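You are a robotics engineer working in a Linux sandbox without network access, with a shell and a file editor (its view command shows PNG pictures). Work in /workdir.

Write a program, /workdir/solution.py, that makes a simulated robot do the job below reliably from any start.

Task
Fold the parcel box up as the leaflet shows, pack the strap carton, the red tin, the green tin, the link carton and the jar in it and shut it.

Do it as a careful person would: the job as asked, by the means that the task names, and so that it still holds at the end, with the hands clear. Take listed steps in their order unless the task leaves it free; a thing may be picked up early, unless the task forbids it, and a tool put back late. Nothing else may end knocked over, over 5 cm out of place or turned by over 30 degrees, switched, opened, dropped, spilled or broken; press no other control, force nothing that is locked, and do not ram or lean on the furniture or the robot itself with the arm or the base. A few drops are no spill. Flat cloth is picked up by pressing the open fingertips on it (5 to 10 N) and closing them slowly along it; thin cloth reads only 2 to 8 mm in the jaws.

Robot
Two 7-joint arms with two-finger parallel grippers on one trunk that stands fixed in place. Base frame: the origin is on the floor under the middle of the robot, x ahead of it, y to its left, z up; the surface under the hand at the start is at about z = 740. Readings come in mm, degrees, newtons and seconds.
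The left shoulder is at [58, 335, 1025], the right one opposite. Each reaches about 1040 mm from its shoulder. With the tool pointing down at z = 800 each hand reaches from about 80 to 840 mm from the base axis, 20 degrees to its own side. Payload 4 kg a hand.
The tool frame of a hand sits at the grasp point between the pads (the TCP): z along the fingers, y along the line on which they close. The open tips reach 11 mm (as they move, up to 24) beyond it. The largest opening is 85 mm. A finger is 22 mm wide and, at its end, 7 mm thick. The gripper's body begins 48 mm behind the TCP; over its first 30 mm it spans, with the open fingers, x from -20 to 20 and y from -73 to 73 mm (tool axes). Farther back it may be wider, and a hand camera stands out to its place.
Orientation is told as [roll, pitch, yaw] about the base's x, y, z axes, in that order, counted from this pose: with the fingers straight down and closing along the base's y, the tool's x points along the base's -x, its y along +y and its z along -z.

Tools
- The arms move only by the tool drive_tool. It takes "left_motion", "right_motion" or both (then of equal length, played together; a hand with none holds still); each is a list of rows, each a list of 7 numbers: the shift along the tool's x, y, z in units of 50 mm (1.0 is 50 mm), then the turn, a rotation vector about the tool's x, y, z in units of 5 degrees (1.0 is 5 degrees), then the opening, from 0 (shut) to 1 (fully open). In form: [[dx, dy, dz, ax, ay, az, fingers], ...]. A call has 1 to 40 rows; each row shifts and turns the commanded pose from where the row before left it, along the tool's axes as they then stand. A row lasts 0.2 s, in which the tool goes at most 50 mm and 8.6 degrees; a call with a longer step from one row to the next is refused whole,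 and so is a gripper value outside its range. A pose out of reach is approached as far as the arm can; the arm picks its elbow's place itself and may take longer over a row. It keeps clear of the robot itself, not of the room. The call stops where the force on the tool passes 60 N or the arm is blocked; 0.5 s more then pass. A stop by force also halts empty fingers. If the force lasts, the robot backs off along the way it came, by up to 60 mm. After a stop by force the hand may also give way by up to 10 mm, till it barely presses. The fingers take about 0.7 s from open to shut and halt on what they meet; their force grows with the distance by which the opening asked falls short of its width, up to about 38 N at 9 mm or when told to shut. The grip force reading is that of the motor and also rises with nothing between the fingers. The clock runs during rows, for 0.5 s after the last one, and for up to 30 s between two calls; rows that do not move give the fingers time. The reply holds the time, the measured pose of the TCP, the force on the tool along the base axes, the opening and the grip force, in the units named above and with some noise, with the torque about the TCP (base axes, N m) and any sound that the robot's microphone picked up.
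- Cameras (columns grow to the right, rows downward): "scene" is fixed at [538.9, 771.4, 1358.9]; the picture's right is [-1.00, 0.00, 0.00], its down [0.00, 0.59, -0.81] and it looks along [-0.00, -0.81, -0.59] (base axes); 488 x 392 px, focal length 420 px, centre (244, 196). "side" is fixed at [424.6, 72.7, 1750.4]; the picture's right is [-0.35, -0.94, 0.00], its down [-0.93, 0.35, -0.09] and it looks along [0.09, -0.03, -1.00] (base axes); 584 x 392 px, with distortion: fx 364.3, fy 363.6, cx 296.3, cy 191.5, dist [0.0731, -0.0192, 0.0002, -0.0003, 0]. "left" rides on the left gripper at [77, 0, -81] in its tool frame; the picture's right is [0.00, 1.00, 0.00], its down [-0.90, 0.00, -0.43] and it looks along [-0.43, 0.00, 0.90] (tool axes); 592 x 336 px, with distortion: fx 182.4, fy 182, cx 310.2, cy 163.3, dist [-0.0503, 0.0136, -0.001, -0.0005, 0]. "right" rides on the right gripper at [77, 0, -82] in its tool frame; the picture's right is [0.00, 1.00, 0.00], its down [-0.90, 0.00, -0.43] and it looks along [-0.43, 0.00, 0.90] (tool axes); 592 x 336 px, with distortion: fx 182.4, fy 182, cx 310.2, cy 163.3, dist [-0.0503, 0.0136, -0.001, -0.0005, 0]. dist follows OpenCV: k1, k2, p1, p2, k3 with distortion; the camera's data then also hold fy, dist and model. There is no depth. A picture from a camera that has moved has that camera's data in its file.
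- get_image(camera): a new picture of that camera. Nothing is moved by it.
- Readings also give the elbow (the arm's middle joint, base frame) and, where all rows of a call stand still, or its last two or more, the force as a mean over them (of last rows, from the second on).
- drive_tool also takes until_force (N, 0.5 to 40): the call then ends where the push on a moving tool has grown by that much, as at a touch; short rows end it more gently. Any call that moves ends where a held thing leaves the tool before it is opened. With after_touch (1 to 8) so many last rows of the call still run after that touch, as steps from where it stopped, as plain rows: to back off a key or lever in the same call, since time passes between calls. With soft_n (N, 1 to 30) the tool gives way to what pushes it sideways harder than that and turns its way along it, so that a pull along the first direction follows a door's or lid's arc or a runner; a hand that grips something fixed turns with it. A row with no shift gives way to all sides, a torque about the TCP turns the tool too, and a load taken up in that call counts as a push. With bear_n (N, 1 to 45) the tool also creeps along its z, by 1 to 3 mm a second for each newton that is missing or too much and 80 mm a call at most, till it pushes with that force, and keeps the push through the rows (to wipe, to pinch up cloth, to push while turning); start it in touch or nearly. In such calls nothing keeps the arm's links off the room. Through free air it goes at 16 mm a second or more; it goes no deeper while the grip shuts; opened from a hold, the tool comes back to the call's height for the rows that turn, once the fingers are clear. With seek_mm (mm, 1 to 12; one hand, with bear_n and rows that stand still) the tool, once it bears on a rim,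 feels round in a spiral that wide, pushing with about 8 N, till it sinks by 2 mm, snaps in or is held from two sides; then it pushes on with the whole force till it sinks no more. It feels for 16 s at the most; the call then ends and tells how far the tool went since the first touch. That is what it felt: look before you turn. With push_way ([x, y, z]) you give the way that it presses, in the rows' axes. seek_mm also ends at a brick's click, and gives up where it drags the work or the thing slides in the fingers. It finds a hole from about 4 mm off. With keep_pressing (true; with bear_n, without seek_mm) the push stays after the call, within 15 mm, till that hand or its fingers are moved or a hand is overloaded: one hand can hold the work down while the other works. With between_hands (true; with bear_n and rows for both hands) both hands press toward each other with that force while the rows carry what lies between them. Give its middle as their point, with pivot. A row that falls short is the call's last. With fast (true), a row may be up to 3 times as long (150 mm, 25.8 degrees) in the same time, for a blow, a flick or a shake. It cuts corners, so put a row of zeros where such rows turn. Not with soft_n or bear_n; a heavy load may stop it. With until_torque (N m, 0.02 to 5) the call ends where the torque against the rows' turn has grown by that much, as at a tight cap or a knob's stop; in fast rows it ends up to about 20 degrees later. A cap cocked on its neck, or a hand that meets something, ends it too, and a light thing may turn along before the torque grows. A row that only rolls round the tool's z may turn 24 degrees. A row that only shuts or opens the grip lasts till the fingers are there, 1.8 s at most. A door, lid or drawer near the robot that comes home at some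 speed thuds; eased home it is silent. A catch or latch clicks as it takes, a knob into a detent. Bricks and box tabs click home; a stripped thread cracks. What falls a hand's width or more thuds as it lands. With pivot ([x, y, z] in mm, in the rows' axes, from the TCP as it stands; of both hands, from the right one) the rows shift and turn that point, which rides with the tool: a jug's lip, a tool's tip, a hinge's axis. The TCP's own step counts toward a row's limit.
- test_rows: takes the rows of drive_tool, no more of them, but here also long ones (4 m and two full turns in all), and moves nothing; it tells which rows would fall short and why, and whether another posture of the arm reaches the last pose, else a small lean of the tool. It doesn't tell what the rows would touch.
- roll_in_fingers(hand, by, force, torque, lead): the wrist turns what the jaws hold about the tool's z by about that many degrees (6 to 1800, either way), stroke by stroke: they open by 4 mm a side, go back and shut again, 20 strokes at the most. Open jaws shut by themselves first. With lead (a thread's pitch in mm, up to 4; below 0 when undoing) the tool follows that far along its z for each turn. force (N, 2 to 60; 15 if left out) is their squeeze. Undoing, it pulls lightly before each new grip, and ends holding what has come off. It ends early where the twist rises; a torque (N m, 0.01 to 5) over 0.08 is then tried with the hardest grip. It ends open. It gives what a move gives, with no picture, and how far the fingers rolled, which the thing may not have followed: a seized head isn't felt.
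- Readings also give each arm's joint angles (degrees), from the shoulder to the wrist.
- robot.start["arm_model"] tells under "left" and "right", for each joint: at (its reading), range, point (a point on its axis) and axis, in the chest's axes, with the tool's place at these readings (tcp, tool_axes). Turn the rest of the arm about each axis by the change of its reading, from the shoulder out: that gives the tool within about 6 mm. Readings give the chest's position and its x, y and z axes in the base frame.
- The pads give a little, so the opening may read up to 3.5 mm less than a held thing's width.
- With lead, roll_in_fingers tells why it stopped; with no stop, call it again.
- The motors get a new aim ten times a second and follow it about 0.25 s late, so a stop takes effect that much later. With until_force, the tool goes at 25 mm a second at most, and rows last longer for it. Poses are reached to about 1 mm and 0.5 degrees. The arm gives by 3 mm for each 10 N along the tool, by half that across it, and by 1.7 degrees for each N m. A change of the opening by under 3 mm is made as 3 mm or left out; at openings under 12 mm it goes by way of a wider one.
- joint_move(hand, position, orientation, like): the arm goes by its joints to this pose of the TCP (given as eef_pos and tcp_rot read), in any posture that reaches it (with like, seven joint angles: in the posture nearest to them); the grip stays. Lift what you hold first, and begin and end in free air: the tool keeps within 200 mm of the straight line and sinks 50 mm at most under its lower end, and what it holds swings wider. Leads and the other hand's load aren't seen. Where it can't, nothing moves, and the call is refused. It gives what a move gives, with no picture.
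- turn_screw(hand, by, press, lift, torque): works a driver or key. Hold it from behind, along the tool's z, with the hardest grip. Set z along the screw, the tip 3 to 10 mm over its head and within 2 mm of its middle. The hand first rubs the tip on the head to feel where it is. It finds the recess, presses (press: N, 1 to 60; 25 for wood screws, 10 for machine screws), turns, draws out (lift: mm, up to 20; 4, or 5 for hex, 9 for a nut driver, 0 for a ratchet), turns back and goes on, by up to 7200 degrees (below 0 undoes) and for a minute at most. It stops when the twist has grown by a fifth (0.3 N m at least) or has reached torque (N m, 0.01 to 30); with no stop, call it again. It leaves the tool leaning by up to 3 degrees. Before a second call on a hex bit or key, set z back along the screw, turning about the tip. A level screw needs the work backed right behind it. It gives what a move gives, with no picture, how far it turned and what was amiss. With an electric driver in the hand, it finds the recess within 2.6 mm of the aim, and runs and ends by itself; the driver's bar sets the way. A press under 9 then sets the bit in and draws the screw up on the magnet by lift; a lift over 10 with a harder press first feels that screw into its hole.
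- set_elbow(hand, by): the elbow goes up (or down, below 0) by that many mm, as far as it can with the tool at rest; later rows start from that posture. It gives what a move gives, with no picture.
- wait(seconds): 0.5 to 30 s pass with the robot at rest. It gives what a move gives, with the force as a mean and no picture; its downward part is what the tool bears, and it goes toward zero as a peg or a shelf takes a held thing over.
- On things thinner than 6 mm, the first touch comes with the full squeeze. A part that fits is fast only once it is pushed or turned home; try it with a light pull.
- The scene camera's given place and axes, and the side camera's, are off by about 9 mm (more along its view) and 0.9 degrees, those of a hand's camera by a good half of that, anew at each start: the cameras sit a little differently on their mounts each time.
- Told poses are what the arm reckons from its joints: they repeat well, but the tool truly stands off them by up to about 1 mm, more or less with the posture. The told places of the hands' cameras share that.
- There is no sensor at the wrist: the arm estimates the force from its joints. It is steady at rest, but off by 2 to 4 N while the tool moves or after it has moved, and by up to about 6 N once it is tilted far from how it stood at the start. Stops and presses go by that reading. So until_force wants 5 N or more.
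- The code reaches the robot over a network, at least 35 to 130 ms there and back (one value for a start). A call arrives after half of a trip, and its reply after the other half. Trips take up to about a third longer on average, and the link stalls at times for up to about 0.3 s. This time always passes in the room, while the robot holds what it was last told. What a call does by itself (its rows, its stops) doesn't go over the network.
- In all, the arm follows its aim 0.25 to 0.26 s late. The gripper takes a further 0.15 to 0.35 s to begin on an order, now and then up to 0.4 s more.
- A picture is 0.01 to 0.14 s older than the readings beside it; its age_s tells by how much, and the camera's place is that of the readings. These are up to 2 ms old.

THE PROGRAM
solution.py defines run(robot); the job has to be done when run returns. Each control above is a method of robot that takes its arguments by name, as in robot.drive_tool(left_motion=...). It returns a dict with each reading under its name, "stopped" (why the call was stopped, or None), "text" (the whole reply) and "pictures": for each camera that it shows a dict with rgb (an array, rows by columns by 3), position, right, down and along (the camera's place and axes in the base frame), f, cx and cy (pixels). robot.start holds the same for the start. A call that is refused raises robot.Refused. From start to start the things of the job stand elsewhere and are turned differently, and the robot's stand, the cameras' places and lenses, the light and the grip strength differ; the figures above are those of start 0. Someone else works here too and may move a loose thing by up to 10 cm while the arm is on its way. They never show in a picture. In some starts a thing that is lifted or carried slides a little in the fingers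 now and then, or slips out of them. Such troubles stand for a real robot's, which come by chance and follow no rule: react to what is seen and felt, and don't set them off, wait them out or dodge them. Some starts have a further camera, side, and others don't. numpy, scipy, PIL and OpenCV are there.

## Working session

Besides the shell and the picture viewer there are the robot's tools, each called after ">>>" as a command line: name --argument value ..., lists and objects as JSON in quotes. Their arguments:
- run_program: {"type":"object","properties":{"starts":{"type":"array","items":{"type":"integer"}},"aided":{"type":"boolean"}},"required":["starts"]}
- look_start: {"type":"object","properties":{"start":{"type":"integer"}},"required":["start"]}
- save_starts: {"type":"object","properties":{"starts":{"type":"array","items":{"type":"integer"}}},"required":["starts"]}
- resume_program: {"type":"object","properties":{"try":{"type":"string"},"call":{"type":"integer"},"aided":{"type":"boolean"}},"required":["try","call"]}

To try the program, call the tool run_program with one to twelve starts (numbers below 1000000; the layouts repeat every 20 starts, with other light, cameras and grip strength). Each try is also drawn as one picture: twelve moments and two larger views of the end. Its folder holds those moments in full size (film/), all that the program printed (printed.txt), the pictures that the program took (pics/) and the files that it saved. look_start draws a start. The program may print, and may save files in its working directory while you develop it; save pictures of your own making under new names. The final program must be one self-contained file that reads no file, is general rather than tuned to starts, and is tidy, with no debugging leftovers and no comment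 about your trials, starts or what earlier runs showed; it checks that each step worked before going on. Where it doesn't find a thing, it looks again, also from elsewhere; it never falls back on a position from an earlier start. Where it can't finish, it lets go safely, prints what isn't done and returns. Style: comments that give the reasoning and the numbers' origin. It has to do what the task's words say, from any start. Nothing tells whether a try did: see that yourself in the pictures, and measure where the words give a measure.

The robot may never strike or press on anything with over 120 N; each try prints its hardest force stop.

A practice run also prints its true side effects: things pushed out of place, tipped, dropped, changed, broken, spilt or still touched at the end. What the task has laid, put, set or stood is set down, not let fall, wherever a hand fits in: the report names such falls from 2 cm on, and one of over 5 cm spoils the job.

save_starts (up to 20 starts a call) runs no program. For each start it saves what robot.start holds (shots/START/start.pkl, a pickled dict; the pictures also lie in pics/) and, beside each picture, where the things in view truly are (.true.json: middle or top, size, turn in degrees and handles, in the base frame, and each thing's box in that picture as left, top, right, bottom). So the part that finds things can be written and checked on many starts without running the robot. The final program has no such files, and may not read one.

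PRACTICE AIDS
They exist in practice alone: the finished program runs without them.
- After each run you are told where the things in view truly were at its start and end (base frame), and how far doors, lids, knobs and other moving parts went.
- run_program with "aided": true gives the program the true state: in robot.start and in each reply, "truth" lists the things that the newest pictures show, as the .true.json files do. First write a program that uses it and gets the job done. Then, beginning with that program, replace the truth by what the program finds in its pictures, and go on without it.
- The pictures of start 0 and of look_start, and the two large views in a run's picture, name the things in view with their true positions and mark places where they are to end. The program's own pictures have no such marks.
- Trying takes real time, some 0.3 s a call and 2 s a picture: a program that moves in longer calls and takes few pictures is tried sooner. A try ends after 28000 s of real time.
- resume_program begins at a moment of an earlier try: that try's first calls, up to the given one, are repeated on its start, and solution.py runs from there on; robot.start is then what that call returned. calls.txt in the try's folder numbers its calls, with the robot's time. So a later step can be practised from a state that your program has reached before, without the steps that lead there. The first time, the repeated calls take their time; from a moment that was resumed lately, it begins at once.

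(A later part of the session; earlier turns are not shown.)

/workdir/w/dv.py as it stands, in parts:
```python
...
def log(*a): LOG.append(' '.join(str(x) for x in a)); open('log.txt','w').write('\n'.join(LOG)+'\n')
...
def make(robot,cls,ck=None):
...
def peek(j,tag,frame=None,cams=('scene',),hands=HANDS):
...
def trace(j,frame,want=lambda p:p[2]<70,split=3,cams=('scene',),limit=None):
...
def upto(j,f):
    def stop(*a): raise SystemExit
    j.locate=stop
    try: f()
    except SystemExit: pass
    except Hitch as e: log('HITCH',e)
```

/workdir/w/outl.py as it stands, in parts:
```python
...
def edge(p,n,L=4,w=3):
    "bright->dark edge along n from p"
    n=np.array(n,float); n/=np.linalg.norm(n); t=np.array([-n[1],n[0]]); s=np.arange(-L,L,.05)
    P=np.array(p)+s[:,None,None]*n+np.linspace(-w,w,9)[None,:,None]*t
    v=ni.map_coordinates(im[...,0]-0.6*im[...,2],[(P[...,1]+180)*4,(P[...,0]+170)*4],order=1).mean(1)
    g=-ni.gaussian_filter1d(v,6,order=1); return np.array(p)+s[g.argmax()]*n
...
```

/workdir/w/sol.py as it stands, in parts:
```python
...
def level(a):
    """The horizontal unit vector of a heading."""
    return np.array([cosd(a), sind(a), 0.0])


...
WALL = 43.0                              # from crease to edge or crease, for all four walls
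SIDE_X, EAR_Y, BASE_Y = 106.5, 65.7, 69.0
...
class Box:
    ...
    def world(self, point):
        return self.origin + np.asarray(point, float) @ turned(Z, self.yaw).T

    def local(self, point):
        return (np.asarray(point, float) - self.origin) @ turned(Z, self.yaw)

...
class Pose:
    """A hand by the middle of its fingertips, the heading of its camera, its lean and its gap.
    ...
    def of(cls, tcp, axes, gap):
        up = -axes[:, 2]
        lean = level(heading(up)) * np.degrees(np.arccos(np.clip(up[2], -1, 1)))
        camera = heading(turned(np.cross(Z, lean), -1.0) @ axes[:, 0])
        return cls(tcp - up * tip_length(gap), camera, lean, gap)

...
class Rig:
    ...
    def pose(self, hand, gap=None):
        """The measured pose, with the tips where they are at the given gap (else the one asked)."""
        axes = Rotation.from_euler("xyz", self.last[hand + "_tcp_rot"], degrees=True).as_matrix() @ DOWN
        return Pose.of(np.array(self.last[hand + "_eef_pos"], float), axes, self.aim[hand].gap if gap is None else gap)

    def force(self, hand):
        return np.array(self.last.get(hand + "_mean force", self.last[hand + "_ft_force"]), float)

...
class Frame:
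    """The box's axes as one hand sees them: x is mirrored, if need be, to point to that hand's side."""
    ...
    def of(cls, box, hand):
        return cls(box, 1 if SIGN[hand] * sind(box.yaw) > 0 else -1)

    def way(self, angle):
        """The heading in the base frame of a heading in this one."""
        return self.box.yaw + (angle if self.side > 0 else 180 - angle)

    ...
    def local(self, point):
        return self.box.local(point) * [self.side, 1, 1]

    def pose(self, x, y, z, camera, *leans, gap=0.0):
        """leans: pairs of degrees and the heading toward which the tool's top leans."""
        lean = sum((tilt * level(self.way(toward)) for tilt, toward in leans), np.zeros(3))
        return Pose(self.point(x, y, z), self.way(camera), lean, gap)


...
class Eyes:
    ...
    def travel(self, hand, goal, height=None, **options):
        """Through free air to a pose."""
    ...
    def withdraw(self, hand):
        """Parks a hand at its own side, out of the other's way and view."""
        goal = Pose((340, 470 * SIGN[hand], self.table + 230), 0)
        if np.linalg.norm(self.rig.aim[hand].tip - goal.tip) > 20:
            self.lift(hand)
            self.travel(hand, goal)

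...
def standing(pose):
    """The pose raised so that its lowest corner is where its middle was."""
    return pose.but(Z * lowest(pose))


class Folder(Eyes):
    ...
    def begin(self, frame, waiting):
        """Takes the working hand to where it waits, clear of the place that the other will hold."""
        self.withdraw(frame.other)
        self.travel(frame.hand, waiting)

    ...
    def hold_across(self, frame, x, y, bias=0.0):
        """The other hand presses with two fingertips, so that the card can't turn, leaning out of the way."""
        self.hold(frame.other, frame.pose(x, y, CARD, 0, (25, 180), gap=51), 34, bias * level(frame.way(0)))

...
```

>>> resume_program --try "runs/063_start5" --call 154 --aided true

```text
start 5: the program ran to its end; ended at 416 s after 33 calls; force stops 0; side effects: post is still touched; picture: runs/064_start5/film.png
truly, at the start (base frame, mm): parcel box middle [444.0, -42.0, 741.0], turned -102.0 degrees; strap carton middle [380.0, 196.0, 749.0], turned -115.0 degrees; parcel box inside top [446.0, -42.0, 743.0], turned -102.0 degrees; red tin middle [611.0, 256.0, 752.0], turned -151.0 degrees; green tin middle [448.0, -223.0, 752.0], turned 117.0 degrees; link carton middle [684.0, -258.0, 749.0], turned -71.0 degrees; jar middle [435.0, -393.0, 754.0], turned 143.0 degrees; parcel box left back ear middle [559.0, 64.0, 741.0], turned to 0.0 degrees (shut 90.0, open 0.0); parcel box left side middle [471.0, 83.0, 741.0], turned to 0.0 degrees (shut 90.0, open 0.0); parcel box left lid wing middle [644.0, 36.0, 741.0], turned to 0.0 degrees (shut 90.0, open 0.0); parcel box back wall middle [533.0, -61.0, 741.0], turned to -0.0 degrees (shut 90.0, open 0.0); parcel box left front ear middle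 [380.0, 102.0, 741.0], turned to -0.0 degrees (shut 90.0, open 0.0); parcel box right back ear middle [506.0, -186.0, 741.0], turned to 0.0 degrees (shut 90.0, open 0.0); parcel box right lid wing middle [595.0, -195.0, 741.0], turned to 0.0 degrees (shut 90.0, open 0.0); parcel box lid middle [617.0, -79.0, 741.0], turned to -0.0 degrees (shut 90.0, open 0.0); parcel box right side middle [417.0, -167.0, 741.0], turned to 0.0 degrees (shut 90.0, open 0.0)
truly, at the end (base frame, mm): parcel box middle [511.0, -2.0, 741.0], turned -90.0 degrees; strap carton middle [380.0, 196.0, 749.0], turned -115.0 degrees; parcel box inside top [513.0, -2.0, 743.0], turned -90.0 degrees; red tin middle [611.0, 256.0, 752.0], turned -151.0 degrees; green tin middle [448.0, -223.0, 752.0], turned 117.0 degrees; link carton middle [684.0, -258.0, 749.0], turned -71.0 degrees; jar middle [435.0, -393.0, 754.0], turned 143.0 degrees; parcel box back wall middle [602.0, -2.0, 741.0], turned to 0.1 degrees (shut 90.0, open 0.0); parcel box left back ear middle [580.0, 82.0, 764.0], turned to 84.9 degrees (shut 90.0, open 0.0); parcel box front wall middle [421.0, -1.0, 742.0], turned to 0.0 degrees (shut 90.0, open 0.0); parcel box right front ear middle [441.0, -82.0, 764.0], turned to 80.6 degrees (shut 90.0, open 0.0); parcel box left side middle [512.0, 106.0, 763.0], turned to 86.5 degrees (shut 90.0, open 0.0); parcel box left front ear middle [443.0, 80.0, 765.0], turned to 83.4 degrees (shut 90.0, open 0.0); parcel box wall top middle [396.0, -1.0, 742.0], turned to 7.9 degrees (shut 90.0, open 0.0); parcel box right back ear middle [579.0, -85.0, 764.0], turned to 84.9 degrees (shut 90.0, open 0.0); parcel box right side middle [511.0, -109.0, 763.0], turned to 87.9 degrees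 (shut 90.0, open 0.0)
truly, parts that move: parcel box left back ear turns from 90 (shut) to 0 (open) degrees: 0 at the start, -29.4 to 144.8 on the way, 84.9 at the end; parcel box left side turns from 90 (shut) to 0 (open) degrees: 0 at the start, 0 to 147 on the way, 86.5 at the end; parcel box left lid wing turns from 90 (shut) to 0 (open) degrees: 0 at the start, 0 to 0.1 on the way, 0.1 at the end; parcel box back wall turns from 90 (shut) to 0 (open) degrees: -0 at the start, -0.2 to 0.2 on the way, 0.1 at the end; parcel box left front ear turns from 90 (shut) to 0 (open) degrees: -0 at the start, -29.5 to 141.9 on the way, 83.4 at the end; parcel box right back ear turns from 90 (shut) to 0 (open) degrees: 0 at the start, -40.4 to 145.9 on the way, 84.9 at the end; parcel box right lid wing turns from 90 (shut) to 0 (open) degrees: 0 at the start, 0 to 0 on the way, 0 at the end; parcel box lid turns from 90 (shut) to 0 (open) degrees: -0 at the start, -0 to 0.1 on the way, 0 at the end
```

```bash
/workdir/w/lg | cut -c1-220
```

```text
== /workdir/runs/064_start5
STEP 6 call 154 t=378 folding the front []
  [-15.   52.   13.5] n158 l[-15.4  52.   13.6] F[-1.6  0.6 -0.3] r[   0.3 -180.9  131.1] F[-0.3  0.1 -1.8] | [-0.   0.8  1. ] 0.3 t0
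      lean [-26.2  15.2   0. ] [-0.11, -0.08, -0.11]
  [-15.   52.   -1.5] n161 l[-15.1  51.6   8.1] F[-5.5 -3.1 17.8] r[   0.3 -181.1  131.2] F[-0.4  0.1 -1.8] | [-0.   1.8  1. ] 0.3 t0
      lean [-26.2  15.2   0. ] [-0.05, 0.09, -0.11]
  [-15.   42.   -8.3] n164 l[-15.   51.6   7.7] F[-3.5  6.  24.4] r[   0.3 -181.1  131.2] F[-0.4  0.2 -1.8] | [-0.   1.8  1. ] 0.3 t0
      lean [-26.6  13.7   0. ] [-0.04, -0.23, -0.08]
  [  -0.  -173.7    6.2] n167 l[-14.9  51.5   7.7] F[-3.   5.8 24.6] r[  -0.3 -174.3    6.5] F[ 0.7  0.3 -0.5] | [-0.   1.8  1. ] 0.3 t0
      lean [0.2 1.4 0. ] [0.12, 0.08, -0.04]
  [  -0.  -171.7   -3.8] n170 l[-14.9  51.4   7.7] F[-3.2  5.9 24.4] r[  -0.8 -171.9   -0.2] F[ 1.9 -1.9  7.8] | [-0.   1.8  1. ] 0.3 t0
      lean [0.3 1.3 0. ] [0.08, -0.11, -0.14]
  [  -0.  -154.7   -3.8] n173 l[-14.9  51.4   7.7] F[-3.2  6.3 23.9] r[  -1.1 -163.9    0. ] F[  2.1 -15.3  10.2] | [-0.   0.8  1. ] 0.3 t0
      lean [0.2 2.6 0. ] [-0.2, 0.31, -0.03]
  [  -0.  -150.3   -2.8] n176 l[-14.8  51.5   7.7] F[-2.7  6.8 23.5] r[  -1.4 -163.2    0.1] F[  1.2 -19.1   8.1] | [-0.   1.8  1. ] 0.3 t0
      lean [0.2 3.1 0. ] [-0.25, 0.43, -0.03]
  [  -0.  -141.    34.2] n179 l[-14.4  52.9   7.7] F[-2.8  8.1 22.8] r[  -0.2 -148.4   35.4] F[  1.2 -11.    2.7] | [-0.   2.8  1. ] 0.3 t0 front=4 top=28 inner=15
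      lean [0.1 2.5 0. ] [-0.2, 0.37, -0.16]
  [  -0.  -174.     0.2] n182 l[-14.3  52.7   7.7] F[-3.   7.3 23.5] r[   0.3 -174.5    1.4] F[ 0.4 -1.4 -1.7] | [-0.   2.8  1. ] 0.3 t0 top=9
      lean [0.2 1.5 0. ] [0.14, -0.24, -0.04]
  [-21.1  53.5   3.8] n187 l[-17.   52.3   8.2] F[ 2.5 -0.8  9.2] r[  0.3 -33.1  50.5] F[-0.5  1.1 -1.3] | [-1.   1.8  1. ] 0.3 t0 top=8
      lean [-26.8  15.2   0. ] [-0.04, -0.01, -0.11]
```

```bash
cd /workdir/w; cat > ../solution.py <<'E'
import sys; sys.path.insert(0,'/workdir/w')
from dv import *
import dv
def run(robot):
    j=make(robot,Folder,'/workdir/runs/063_start5/ck6.pkl')
    dv.HIDE+=['side','front ear']
    frame=Frame.of(j.box,"left" if j.box.world((0, -120, 0))[1] > 0 else "right")
    mv=j.rig.move
    def move(h,*w,**k):
        if len(w)<10: return mv(h,*w,**k)
        peek(j,'before',frame,('scene','side'),hands=[h])
        for p in w[:10]:
            mv(h,p,**k); peek(j,frame.local(p.tip),frame,('scene','side'),hands=[h])
        raise SystemExit
    j.rig.move=move
    upto(j,j.fold)
E
```

```text
(no output)
```

>>> resume_program --try "runs/063_start5" --call 154 --aided true

```text
start 5: the program ran to its end; ended at 416 s after 42 calls; force stops 0; side effects: post is still touched; picture: runs/065_start5/film.png
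truly, at the start (base frame, mm): parcel box middle [444.0, -42.0, 741.0], turned -102.0 degrees; strap carton middle [380.0, 196.0, 749.0], turned -115.0 degrees; parcel box inside top [446.0, -42.0, 743.0], turned -102.0 degrees; red tin middle [611.0, 256.0, 752.0], turned -151.0 degrees; green tin middle [448.0, -223.0, 752.0], turned 117.0 degrees; link carton middle [684.0, -258.0, 749.0], turned -71.0 degrees; jar middle [435.0, -393.0, 754.0], turned 143.0 degrees; parcel box left back ear middle [559.0, 64.0, 741.0], turned to 0.0 degrees (shut 90.0, open 0.0); parcel box left side middle [471.0, 83.0, 741.0], turned to 0.0 degrees (shut 90.0, open 0.0); parcel box left lid wing middle [644.0, 36.0, 741.0], turned to 0.0 degrees (shut 90.0, open 0.0); parcel box back wall middle [533.0, -61.0, 741.0], turned to -0.0 degrees (shut 90.0, open 0.0); parcel box left front ear middle [380.0, 102.0, 741.0], turned to -0.0 degrees (shut 90.0, open 0.0); parcel box right back ear middle [506.0, -186.0, 741.0], turned to 0.0 degrees (shut 90.0, open 0.0); parcel box right lid wing middle [595.0, -195.0, 741.0], turned to 0.0 degrees (shut 90.0, open 0.0); parcel box lid middle [617.0, -79.0, 741.0], turned to -0.0 degrees (shut 90.0, open 0.0); parcel box right side middle [417.0, -167.0, 741.0], turned to 0.0 degrees (shut 90.0, open 0.0)
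truly, at the end (base frame, mm): parcel box middle [512.0, -4.0, 741.0], turned -90.0 degrees; strap carton middle [380.0, 196.0, 749.0], turned -115.0 degrees; parcel box inside top [514.0, -4.0, 743.0], turned -90.0 degrees; red tin middle [611.0, 256.0, 752.0], turned -151.0 degrees; green tin middle [448.0, -223.0, 752.0], turned 117.0 degrees; link carton middle [684.0, -258.0, 749.0], turned -71.0 degrees; jar middle [435.0, -393.0, 754.0], turned 143.0 degrees; parcel box back wall middle [603.0, -4.0, 741.0], turned to 0.2 degrees (shut 90.0, open 0.0); parcel box left back ear middle [580.0, 80.0, 764.0], turned to 84.9 degrees (shut 90.0, open 0.0); parcel box inner wall middle [372.0, -3.0, 745.0], turned to -1.2 degrees (shut 90.0, open 0.0); parcel box wall top middle [396.0, -3.0, 742.0], turned to 7.1 degrees (shut 90.0, open 0.0); parcel box front wall middle [421.0, -3.0, 742.0], turned to -0.1 degrees (shut 90.0, open 0.0); parcel box left side middle [512.0, 104.0, 763.0], turned to 86.5 degrees (shut 90.0, open 0.0); parcel box right back ear middle [579.0, -87.0, 764.0], turned to 85.0 degrees (shut 90.0, open 0.0); parcel box left front ear middle [443.0, 78.0, 765.0], turned to 83.4 degrees (shut 90.0, open 0.0); parcel box right front ear middle [441.0, -84.0, 764.0], turned to 80.6 degrees (shut 90.0, open 0.0)
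truly, parts that move: parcel box left back ear turns from 90 (shut) to 0 (open) degrees: 0 at the start, 0 to 84.9 on the way, 84.9 at the end; parcel box left side turns from 90 (shut) to 0 (open) degrees: 0 at the start, 0 to 86.6 on the way, 86.5 at the end; parcel box left lid wing turns from 90 (shut) to 0 (open) degrees: 0 at the start, 0 to 0.1 on the way, 0.1 at the end; parcel box back wall turns from 90 (shut) to 0 (open) degrees: -0 at the start, -0 to 0.2 on the way, 0.2 at the end; parcel box left front ear turns from 90 (shut) to 0 (open) degrees: -0 at the start, -0 to 83.5 on the way, 83.4 at the end; parcel box right back ear turns from 90 (shut) to 0 (open) degrees: 0 at the start, 0 to 85 on the way, 85 at the end; parcel box right lid wing turns from 90 (shut) to 0 (open) degrees: 0 at the start, 0 to 0 on the way, 0 at the end; parcel box lid turns from 90 (shut) to 0 (open) degrees: -0 at the start, -0.1 to 0.1 on the way, -0.1 at the end
```

```bash
/workdir/w/lg | cut -c1-220
```

```text
== /workdir/runs/065_start5
STEP 6 call 154 t=378 folding the front []
  before n166 r[  -0.8 -174.4    1.2] F[0.1 0.8 0. ] | [-0.   2.8  1. ] 0.3 t0 top=7
  [  -0.  -156.8    1.7] n169 r[  -0.2 -167.6    1.6] F[  2.5 -17.    1.7] | [-0.   2.8  1. ] 0.3 t0 top=7
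  [  -0.  -155.7   10.6] n172 r[  -0.3 -165.3   10.4] F[  2.3 -13.9   1.4] | [-0.   3.8  1. ] 0.3 t0 top=13 inner=5
  [  -0.  -153.7   19.3] n175 r[  -0.4 -160.9   19.5] F[  0.9 -11.6   2.2] | [-0.   3.8  1. ] 0.3 t0 top=20 inner=10
  [  -0.  -150.7   27.7] n178 r[  -0.4 -157.1   28.6] F[ 0.7 -9.2  2. ] | [-0.   3.8  1. ] 0.3 t0 front=5 top=22 inner=11
  [  -0.  -146.9   35.9] n181 r[  -0.2 -151.9   36.4] F[ 1.3 -7.4  1.2] | [-0.   3.8  1. ] 0.3 t0 front=8 top=26 inner=13
  [  -0.  -142.3   43.5] n184 r[  -0.3 -141.9   44.6] F[ 0.6  0.9 -1.3] | [-0.   3.8  1. ] 0.3 t0 top=7 inner=-1
  [  -0.  -136.9   50.7] n187 r[  -0.5 -137.4   51.5] F[-0.5  1.3 -0.9] | [-0.   2.8  1. ] 0.3 t0 top=7 inner=-1
  [  -0.  -130.8   57.2] n190 r[  -0.2 -131.    58. ] F[-0.2  1.   0.1] | [-0.   2.8  1. ] 0.3 t0 top=7 inner=-1
  [  -0.  -124.    63.1] n193 r[  -0.3 -124.    63.9] F[1.2 0.8 0.3] | [1.  2.8 1. ] 0.3 t0 top=7 inner=-1
  [  -0.  -116.6   68.3] n196 r[  -0.4 -116.6   68.9] F[ 0.1 -0.6 -0.3] | [1.  2.8 1. ] 0.3 t0 top=7 inner=-1
```

View /workdir/w/grip.png

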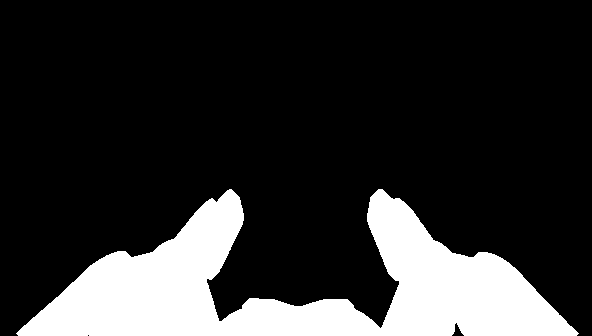

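```bash
cd /workdir/w; cat > ../solution.py <<'E'
import sys; sys.path.insert(0,'/workdir/w')
from dv import *
def run(robot):
    j=make(robot,Folder,'/workdir/runs/050_start0/ck6.pkl')
    e=j.room.edge(0); log('edge',e,j.room.edge)
    j.withdraw('right')
    h='left'
    for cam,half in((-90,7),(0,11)):
        j.travel(h,Pose((e+30,0,750),cam)); j.rig.move(h,Pose((e+30,0,737),cam),step=3,still=3); z0=j.rig.pose(h).tip[2]; log('table z',z0,j.rig.force(h))
        j.rig.move(h,Pose((e+30,0,750),cam),Pose((e-40,0,750),cam))
        for d in(1.5,3,4.5,6,9,13,18,24,32):
            j.rig.move(h,Pose((e-30,0,z0-d),cam),step=10,still=2); f0=j.rig.force(h)
            out=[]
            for x in(-6,2):
                j.rig.move(h,Pose((e-half+x+6,0,z0-d),cam),step=3,still=3); p=j.rig.pose(h); out+=[p.tip-[e,0,z0],j.rig.force(h)-f0]
            log(cam,d,*out)
            j.rig.move(h,Pose((e-30,0,z0-d),cam),step=10)
        j.rig.move(h,Pose((e-30,0,800),cam))
E
```

```text
(no output)
```

>>> resume_program --try "runs/050_start0" --call 154 --aided true

```text
start 0: the program ran to its end; ended at 524 s after 80 calls; force stops 0; side effects: none; picture: runs/066_start0/film.png
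truly, at the start (base frame, mm): parcel box middle [448.0, 89.0, 741.0], turned -124.0 degrees; strap carton middle [559.0, 292.0, 749.0], turned -64.0 degrees; parcel box inside top [449.0, 88.0, 743.0], turned -124.0 degrees; red tin middle [723.0, 312.0, 752.0], turned -42.0 degrees; green tin middle [434.0, -157.0, 752.0], turned 77.0 degrees; link carton middle [637.0, -208.0, 749.0], turned -95.0 degrees; jar middle [735.0, -154.0, 754.0], turned 5.0 degrees; parcel box left side middle [521.0, 194.0, 741.0], turned to 0.0 degrees (shut 90.0, open 0.0); parcel box left front ear middle [444.0, 247.0, 741.0], turned to -0.0 degrees (shut 90.0, open 0.0); parcel box left back ear middle [595.0, 143.0, 741.0], turned to 0.0 degrees (shut 90.0, open 0.0); parcel box right lid wing middle [529.0, -110.0, 741.0], turned to 0.0 degrees (shut 90.0, open 0.0); parcel box front wall middle [373.0, 140.0, 741.0], turned to -0.0 degrees (shut 90.0, open 0.0); parcel box wall top middle [353.0, 154.0, 741.0], turned to -0.0 degrees (shut 90.0, open 0.0); parcel box inner wall middle [333.0, 168.0, 741.0], turned to -0.0 degrees (shut 90.0, open 0.0); parcel box right back ear middle [450.0, -68.0, 741.0], turned to 0.0 degrees (shut 90.0, open 0.0); parcel box back wall middle [523.0, 37.0, 741.0], turned to -0.0 degrees (shut 90.0, open 0.0)
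truly, at the end (base frame, mm): parcel box middle [502.0, 12.0, 742.0], turned -90.0 degrees; strap carton middle [559.0, 292.0, 749.0], turned -64.0 degrees; parcel box inside top [504.0, 12.0, 743.0], turned -90.0 degrees; red tin middle [723.0, 312.0, 752.0], turned -42.0 degrees; green tin middle [434.0, -157.0, 752.0], turned 77.0 degrees; link carton middle [637.0, -208.0, 749.0], turned -95.0 degrees; jar middle [735.0, -154.0, 754.0], turned 5.0 degrees; parcel box inner wall middle [362.0, 12.0, 742.0], turned to 0.0 degrees (shut 90.0, open 0.0); parcel box wall top middle [387.0, 12.0, 742.0], turned to -0.0 degrees (shut 90.0, open 0.0); parcel box front wall middle [411.0, 12.0, 742.0], turned to 0.0 degrees (shut 90.0, open 0.0); parcel box right front ear middle [430.0, -69.0, 765.0], turned to 77.3 degrees (shut 90.0, open 0.0); parcel box left front ear middle [433.0, 93.0, 765.0], turned to 83.1 degrees (shut 90.0, open 0.0); parcel box right side middle [502.0, -96.0, 763.0], turned to 86.6 degrees (shut 90.0, open 0.0); parcel box left side middle [502.0, 120.0, 763.0], turned to 86.4 degrees (shut 90.0, open 0.0); parcel box right back ear middle [571.0, -72.0, 764.0], turned to 82.7 degrees (shut 90.0, open 0.0); parcel box left back ear middle [571.0, 95.0, 764.0], turned to 82.7 degrees (shut 90.0, open 0.0)
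truly, parts that move: parcel box left side turns from 90 (shut) to 0 (open) degrees: 0 at the start, 0 to 86.4 on the way, 86.4 at the end; parcel box left front ear turns from 90 (shut) to 0 (open) degrees: -0 at the start, -0 to 83.1 on the way, 83.1 at the end; parcel box left back ear turns from 90 (shut) to 0 (open) degrees: 0 at the start, 0 to 82.7 on the way, 82.7 at the end; parcel box right lid wing turns from 90 (shut) to 0 (open) degrees: 0 at the start, 0 to 0 on the way, 0 at the end; parcel box front wall turns from 90 (shut) to 0 (open) degrees: -0 at the start, -0 to 0.1 on the way, 0 at the end; parcel box wall top turns from 90 (shut) to 0 (open) degrees: -0 at the start, -0 to -0 on the way, -0 at the end; parcel box inner wall turns from 90 (shut) to 0 (open) degrees: -0 at the start, -0 to -0 on the way, 0 at the end; parcel box right back ear turns from 90 (shut) to 0 (open) degrees: 0 at the start, 0 to 82.7 on the way, 82.7 at the end
```

```bash
/workdir/w/lg | cut -c1-220
```

```text
== /workdir/runs/066_start0
edge 305.7840707964602  
0.00885 x + 305.8
table z 739.7977887146467 [-2.2  2.5 10.4]
-90 1.5 [-6.5  0.9 -2.4] [-1.9 -0.7 -1. ] [-6.5  0.9 -2.3] [-13.   -0.7   2.1]
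-90 3 [-7.   0.8 -4.3] [-2.5  0.2  0.7] [-6.8  0.7 -4.1] [-14.1  -1.1   2.5]
-90 4.5 [-6.8  0.8 -5.5] [-2.1  0.1 -0.2] [-6.8  0.8 -5.4] [-13.7  -0.2   1.6]
-90 6 [-12.    0.6  -7.1] [-8.4 -0.3  3.1] [-12.    0.7  -7. ] [-20.8  -1.5   5.4]
-90 9 [-12.9   0.9 -10. ] [-10.2   0.6   0.1] [-12.9   1.   -9.9] [-22.3   0.    2.2]
-90 13 [-13.3   0.9 -14.3] [-10.7  -1.1   3. ] [-13.4   1.  -14.2] [-23.3  -1.4   5.5]
-90 18 [-13.5   0.8 -18.8] [-12.4  -0.2   3. ] [-13.8   1.  -18.7] [-24.5  -1.2   5.4]
-90 24 [-13.5   0.6 -25.5] [-13.8  -0.9   1.7] [-13.6   0.7 -25.4] [-26.   -1.6   4.1]
-90 32 [-14.    0.7 -32.8] [-13.1   0.6  -0.6] [-14.1   0.8 -32.8] [-25.7  -0.    1.9]
table z 742.3977887146467 [-4.3  4.9 17. ]
0 1.5 [-10.8   0.3  -2.6] [-1.7  0.3  0.3] [-1.8  0.6 -2.6] [-2.7 -0.1 -0.1]
0 3 [-11.5   0.7  -4. ] [-3.8  0.8 -0.3] [-11.5   0.7  -3.8] [-15.   -0.    1.8]
0 4.5 [-11.9   0.9  -5.5] [-3.8  0.3  0.3] [-11.9   1.   -5.4] [-14.5   0.1   2.1]
0 6 [-11.9   0.9  -7.4] [-4.7  1.2  0. ] [-11.9   0.9  -7.2] [-15.    0.4   2.3]
0 9 [-12.1   0.9 -10. ] [-4.3 -0.3  0.4] [-12.1   1.   -9.8] [-14.9  -0.5   3.4]
0 13 [-11.8   0.5 -14.5] [-4.8 -1.7  2.4] [-11.9   0.6 -14.4] [-14.8  -1.4   4.1]
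0 18 [-11.9   0.3 -19.3] [-3.7 -1.8 -0.5] [-12.1   0.5 -19.2] [-14.7  -1.9   2.2]
0 24 [-11.7   0.9 -25.2] [-3.8  0.3 -1. ] [-11.9   1.1 -25.1] [-16.1  -1.    1.1]
0 32 [-11.9   0.6 -33.2] [-3.   0.6  2.2] [-12.1   0.8 -33.1] [-16.1  -0.    5. ]
```

```bash
cd /workdir/w; cat > ../solution.py <<'E'
import sys; sys.path.insert(0,'/workdir/w')
from dv import *
def run(robot):
    j=make(robot,Folder,'/workdir/runs/063_start7/ck1.pkl')
    frame=Frame(j.box,-1); h=frame.hand; rig=j.rig
    j.begin(frame, frame.pose(175, 0, 130, frame.ahead)); j.hold_across(frame,-45,0)
    def tr(n):
        return {t['name']:t for t in rig.last['truth']}[n]
    def S():
        for c in('scene','side'):
            r=j.spy.get_image(camera=c); T={t['name']:t for t in r['truth']}
            if 'parcel box left side' in T: return T['parcel box left side']['now']
    for face,cam,half in(('y',frame.ahead,7),('x',0,11.5)):
      for lean in(1.5,-1.5):
        for pre in (8,14,22):
            def at(out,z): return standing(frame.pose(SIDE_X+out+half,0,z,cam,(lean,180)))
            j.travel(h,at(WALL+7,6),40); rig.move(h,at(WALL+5,-3),step=3,still=1); f0=rig.force(h)
            rig.move(h,at(WALL-pre,-3),step=4,still=2)
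            p=frame.local(rig.pose(h).tip); F=(rig.force(h)-f0)@level(frame.way(0))
            s=f'{face} lean{lean} pre{pre} face {p[0]-half-SIDE_X:.1f} z{p[2]:.1f} F{F:.0f} S0={S():.1f}'
            rig.move(h,at(WALL-pre,3.3),at(WALL-pre,6.3),step=4.5)
            p=frame.local(rig.pose(h).tip); F=(rig.force(h)-f0)@level(frame.way(0))
            s+=f' -> face {p[0]-half-SIDE_X:.1f} z{p[2]:.1f} F{F:.0f} S={S():.1f}'
            rig.move(h,at(WALL+8,8),step=6); s+=f' rest {S():.1f}'
            rig.move(h,at(WALL+8,25),at(WALL-20,25),at(WALL-20,0),step=10,still=2); rig.move(h,at(WALL-20,25),step=10)
            log(s)
E
```

```text
(no output)
```

>>> resume_program --try "runs/063_start7" --call 29 --aided true

```text
start 7: the program ran to its end; ended at 222 s after 125 calls; force stops 0; side effects: post is still touched; picture: runs/067_start7/film.png
truly, at the start (base frame, mm): parcel box middle [565.0, -55.0, 741.0], turned 83.0 degrees; strap carton middle [576.0, 240.0, 749.0], turned 97.0 degrees; parcel box inside top [564.0, -55.0, 743.0], turned 83.0 degrees; red tin middle [447.0, 220.0, 752.0], turned -68.0 degrees; green tin middle [468.0, -247.0, 752.0], turned 31.0 degrees; link carton middle [745.0, -194.0, 749.0], turned 52.0 degrees; jar middle [549.0, -268.0, 754.0], turned -35.0 degrees; parcel box right back ear middle [492.0, 83.0, 741.0], turned to 0.0 degrees (shut 90.0, open 0.0); parcel box right side middle [582.0, 72.0, 741.0], turned to 0.0 degrees (shut 90.0, open 0.0); parcel box right lid wing middle [403.0, 85.0, 741.0], turned to 0.0 degrees (shut 90.0, open 0.0); parcel box left back ear middle [460.0, -171.0, 741.0], turned to 0.0 degrees (shut 90.0, open 0.0); parcel box left side middle [549.0, -182.0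, 741.0], turned to 0.0 degrees (shut 90.0, open 0.0); parcel box right front ear middle [674.0, 60.0, 741.0], turned to -0.0 degrees (shut 90.0, open 0.0); parcel box back wall middle [475.0, -44.0, 741.0], turned to -0.0 degrees (shut 90.0, open 0.0); parcel box left lid wing middle [373.0, -150.0, 741.0], turned to 0.0 degrees (shut 90.0, open 0.0); parcel box left front ear middle [641.0, -194.0, 741.0], turned to -0.0 degrees (shut 90.0, open 0.0)
truly, at the end (base frame, mm): parcel box middle [572.0, -53.0, 741.0], turned 83.0 degrees; strap carton middle [576.0, 240.0, 749.0], turned 97.0 degrees; parcel box inside top [570.0, -52.0, 743.0], turned 83.0 degrees; red tin middle [447.0, 220.0, 752.0], turned -68.0 degrees; green tin middle [395.0, -261.0, 752.0], turned 34.0 degrees; link carton middle [745.0, -194.0, 749.0], turned 52.0 degrees; jar middle [549.0, -268.0, 754.0], turned -35.0 degrees; parcel box left side middle [556.0, -180.0, 741.0], turned to 0.0 degrees (shut 90.0, open 0.0); parcel box right side middle [588.0, 75.0, 742.0], turned to 0.2 degrees (shut 90.0, open 0.0); parcel box left back ear middle [466.0, -168.0, 742.0], turned to 0.5 degrees (shut 90.0, open 0.0); parcel box front wall middle [662.0, -64.0, 742.0], turned to 0.0 degrees (shut 90.0, open 0.0); parcel box back wall middle [482.0, -41.0, 741.0], turned to 0.2 degrees (shut 90.0, open 0.0); parcel box left front ear middle [648.0, -191.0, 742.0], turned to 0.1 degrees (shut 90.0, open 0.0); parcel box right back ear middle [498.0, 85.0, 742.0], turned to 0.2 degrees (shut 90.0, open 0.0); parcel box right front ear middle [680.0, 63.0, 742.0], turned to 0.0 degrees (shut 90.0, open 0.0); parcel box wall top middle [686.0, -67.0, 742.0], turned to -0.0 degrees (shut 90.0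, open 0.0)
truly, parts that move: parcel box right back ear turns from 90 (shut) to 0 (open) degrees: 0 at the start, 0 to 0.2 on the way, 0.2 at the end; parcel box right side turns from 90 (shut) to 0 (open) degrees: 0 at the start, 0 to 0.2 on the way, 0.2 at the end; parcel box right lid wing turns from 90 (shut) to 0 (open) degrees: 0 at the start, 0 to 0 on the way, 0 at the end; parcel box left back ear turns from 90 (shut) to 0 (open) degrees: 0 at the start, 0 to 0.5 on the way, 0.5 at the end; parcel box left side turns from 90 (shut) to 0 (open) degrees: 0 at the start, -0.1 to 9.5 on the way, 0 at the end; parcel box right front ear turns from 90 (shut) to 0 (open) degrees: -0 at the start, -0 to -0 on the way, 0 at the end; parcel box back wall turns from 90 (shut) to 0 (open) degrees: -0 at the start, -0 to 0.2 on the way, 0.2 at the end; parcel box left lid wing turns from 90 (shut) to 0 (open) degrees: 0 at the start, 0 to 0 on the way, 0 at the end
```

```bash
/workdir/w/lg | cut -c1-220
```

```text
== /workdir/runs/067_start7
y lean1.5 pre8 face 36.1 z1.7 F2 S0=-0.0 -> face 35.0 z8.8 F-0 S=0.0 rest 0.0
y lean1.5 pre14 face 40.9 z-1.3 F15 S0=0.0 -> face 40.3 z5.4 F13 S=9.1 rest 0.2
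y lean1.5 pre22 face 38.6 z-1.1 F23 S0=0.0 -> face 37.7 z5.8 F22 S=9.5 rest 0.0
y lean-1.5 pre8 face 39.7 z-1.0 F6 S0=0.0 -> face 39.2 z5.0 F6 S=8.4 rest 0.2
y lean-1.5 pre14 face 39.3 z-1.2 F14 S0=-0.0 -> face 38.9 z4.6 F12 S=7.7 rest 0.1
y lean-1.5 pre22 face 37.9 z-0.9 F23 S0=-0.0 -> face 37.3 z4.6 F20 S=7.9 rest 0.2
x lean1.5 pre8 face 40.8 z-0.7 F9 S0=0.0 -> face 40.2 z5.4 F7 S=8.4 rest 0.5
x lean1.5 pre14 face 41.0 z-0.7 F15 S0=0.0 -> face 40.4 z5.7 F14 S=8.3 rest 0.6
x lean1.5 pre22 face 39.8 z-0.7 F24 S0=-0.0 -> face 38.8 z5.2 F22 S=7.7 rest 0.4
x lean-1.5 pre8 face 39.4 z-0.9 F6 S0=0.0 -> face 39.0 z4.6 F5 S=7.6 rest 0.5
x lean-1.5 pre14 face 39.8 z-1.0 F14 S0=-0.0 -> face 39.4 z5.0 F12 S=7.5 rest 0.4
x lean-1.5 pre22 face 39.2 z-0.9 F23 S0=-0.1 -> face 38.1 z4.5 F21 S=6.9 rest 0.5
```

```bash
cd /workdir/w; cat > ../solution.py <<'E'
import sys; sys.path.insert(0,'/workdir/w')
from dv import *
def run(robot):
    j=make(robot,Folder,'/workdir/runs/063_start7/ck1.pkl')
    peek(j,'start',Frame(j.box,-1),('scene','side'))
    trace(j,Frame(j.box,-1),split=0,want=lambda p:p[2]<40,cams=('scene','side'),limit=30)
    upto(j,j.fold)
E
```

```text
(no output)
```

>>> resume_program --try "runs/063_start7" --call 29 --aided true

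```text
start 7: the program ran to its end; ended at 95 s after 34 calls; force stops 0; side effects: post is still touched; picture: runs/068_start7/film.png
truly, at the start (base frame, mm): parcel box middle [565.0, -55.0, 741.0], turned 83.0 degrees; strap carton middle [576.0, 240.0, 749.0], turned 97.0 degrees; parcel box inside top [564.0, -55.0, 743.0], turned 83.0 degrees; red tin middle [447.0, 220.0, 752.0], turned -68.0 degrees; green tin middle [468.0, -247.0, 752.0], turned 31.0 degrees; link carton middle [745.0, -194.0, 749.0], turned 52.0 degrees; jar middle [549.0, -268.0, 754.0], turned -35.0 degrees; parcel box right back ear middle [492.0, 83.0, 741.0], turned to 0.0 degrees (shut 90.0, open 0.0); parcel box right side middle [582.0, 72.0, 741.0], turned to 0.0 degrees (shut 90.0, open 0.0); parcel box right lid wing middle [403.0, 85.0, 741.0], turned to 0.0 degrees (shut 90.0, open 0.0); parcel box left back ear middle [460.0, -171.0, 741.0], turned to 0.0 degrees (shut 90.0, open 0.0); parcel box left side middle [549.0, -182.0, 741.0], turned to 0.0 degrees (shut 90.0, open 0.0); parcel box right front ear middle [674.0, 60.0, 741.0], turned to -0.0 degrees (shut 90.0, open 0.0); parcel box back wall middle [475.0, -44.0, 741.0], turned to -0.0 degrees (shut 90.0, open 0.0); parcel box left lid wing middle [373.0, -150.0, 741.0], turned to 0.0 degrees (shut 90.0, open 0.0); parcel box left front ear middle [641.0, -194.0, 741.0], turned to -0.0 degrees (shut 90.0, open 0.0)
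truly, at the end (base frame, mm): parcel box middle [567.0, -54.0, 741.0], turned 83.0 degrees; strap carton middle [576.0, 240.0, 749.0], turned 97.0 degrees; parcel box inside top [565.0, -54.0, 743.0], turned 83.0 degrees; red tin middle [447.0, 220.0, 752.0], turned -68.0 degrees; green tin middle [468.0, -247.0, 752.0], turned 31.0 degrees; link carton middle [745.0, -194.0, 749.0], turned 52.0 degrees; jar middle [549.0, -268.0, 754.0], turned -35.0 degrees; parcel box left side middle [551.0, -180.0, 750.0], turned to 22.6 degrees (shut 90.0, open 0.0); parcel box right side middle [583.0, 73.0, 741.0], turned to 0.1 degrees (shut 90.0, open 0.0); parcel box left back ear middle [461.0, -168.0, 750.0], turned to 0.3 degrees (shut 90.0, open 0.0); parcel box left front ear middle [643.0, -191.0, 750.0], turned to -0.0 degrees (shut 90.0, open 0.0); parcel box front wall middle [657.0, -66.0, 742.0], turned to 0.0 degrees (shut 90.0, open 0.0); parcel box back wall middle [477.0, -43.0, 741.0], turned to 0.1 degrees (shut 90.0, open 0.0); parcel box right front ear middle [675.0, 61.0, 742.0], turned to 0.0 degrees (shut 90.0, open 0.0); parcel box right back ear middle [493.0, 84.0, 742.0], turned to 0.1 degrees (shut 90.0, open 0.0); parcel box wall top middle [681.0, -69.0, 742.0], turned to -0.0 degrees (shut 90.0, open 0.0)
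truly, parts that move: parcel box right back ear turns from 90 (shut) to 0 (open) degrees: 0 at the start, 0 to 0.1 on the way, 0.1 at the end; parcel box right side turns from 90 (shut) to 0 (open) degrees: 0 at the start, 0 to 0.1 on the way, 0.1 at the end; parcel box right lid wing turns from 90 (shut) to 0 (open) degrees: 0 at the start, 0 to 0 on the way, 0 at the end; parcel box left back ear turns from 90 (shut) to 0 (open) degrees: 0 at the start, 0 to 0.3 on the way, 0.3 at the end; parcel box left side turns from 90 (shut) to 0 (open) degrees: 0 at the start, 0 to 52.7 on the way, 22.6 at the end; parcel box right front ear turns from 90 (shut) to 0 (open) degrees: -0 at the start, -0 to -0 on the way, 0 at the end; parcel box back wall turns from 90 (shut) to 0 (open) degrees: -0 at the start, -0 to 0.1 on the way, 0.1 at the end; parcel box left lid wing turns from 90 (shut) to 0 (open) degrees: 0 at the start, 0 to 0 on the way, 0 at the end
```

```bash
/workdir/w/lg | cut -c1-220
```

```text
== /workdir/runs/068_start7
  start n31 | [0.6 0.1 1. ] 0.5 t0
STEP 1 call 31 t=65 folding a side [-1]
  [-45.   -0.   12.6] n36 l[-44.4  -1.4  13.8] F[ 0.8 -0.9 -0.2] g51.5 r[174.   -0.  131.5] F[-0.9  1.2  0.9] | [0.6 0.1 1. ] 0.5 t0
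  [-45.   -0.   -3.7] n39 l[-44.5  -1.7   8.3] F[-3.7  3.4 18.2] g52.3 r[174.1   0.3 131.8] F[-0.8  1.3  0.9] | [0.6 0.1 1. ] 0.5 t0
  [-45.   -0.  -13.5] n42 l[-44.3  -2.8   7.4] F[-5.2  6.5 32.9] g55.0 r[174.1   0.4 132. ] F[-0.9  1.3  1. ] | [0.6 0.1 1. ] 0.5 t0
  [163.5   0.    6.2] n45 l[-44.2  -2.9   7.4] F[-5.1  6.3 33.1] g55.0 r[163.4   0.3   8.5] F[-0.5 -0.6  1.5] | [0.6 0.1 1. ] 0.5 t0
  [161.5   0.   -3.8] n48 l[-44.2  -2.9   7.4] F[-5.   6.2 33.1] g55.0 r[161.3   0.   -1. ] F[0.4 0.9 4.5] | [ 0.8 -0.8  1. ] 0.5 t0
  [144.5  -0.   -3.8] n51 l[-44.2  -3.    7.4] F[-5.3  6.3 33. ] g55.0 r[154.4  -0.9  -1. ] F[11.8  0.7  4.3] | [ 0.8 -0.8  1. ] 0.5 t0
  [135.1   0.   -2.8] n54 l[-45.2  -3.5   7.7] F[-6.3  6.2 33. ] g55.0 r[152.2  -1.8  -1.2] F[19.8  0.1  4.6] | [ 1.8 -0.7  1. ] 0.5 t0
  [129.4  -0.   29.2] n57 l[-45.5  -3.7   7.7] F[-6.3  5.9 32.8] g55.0 r[136.   -2.2  33.1] F[ 8.  -0.7  4.2] | [ 1.9 -1.7  1. ] 0.5 t0 S-=53
  [164.5  -0.   30.3] n60 l[-45.4  -3.7   7.7] F[-6.5  6.1 33.1] g55.0 r[164.4  -0.3  31.7] F[-0.6  0.3  1.2] | [ 1.9 -1.7  1. ] 0.5 t0 S-=23
  [164.5  -0.    5.2] n63 l[-45.4  -3.7   7.7] F[-6.2  6.  33. ] g55.0 r[164.9  -0.4   7.1] F[-0.1 -0.6  1.4] | [ 1.9 -1.7  1. ] 0.5 t0 S-=23
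```

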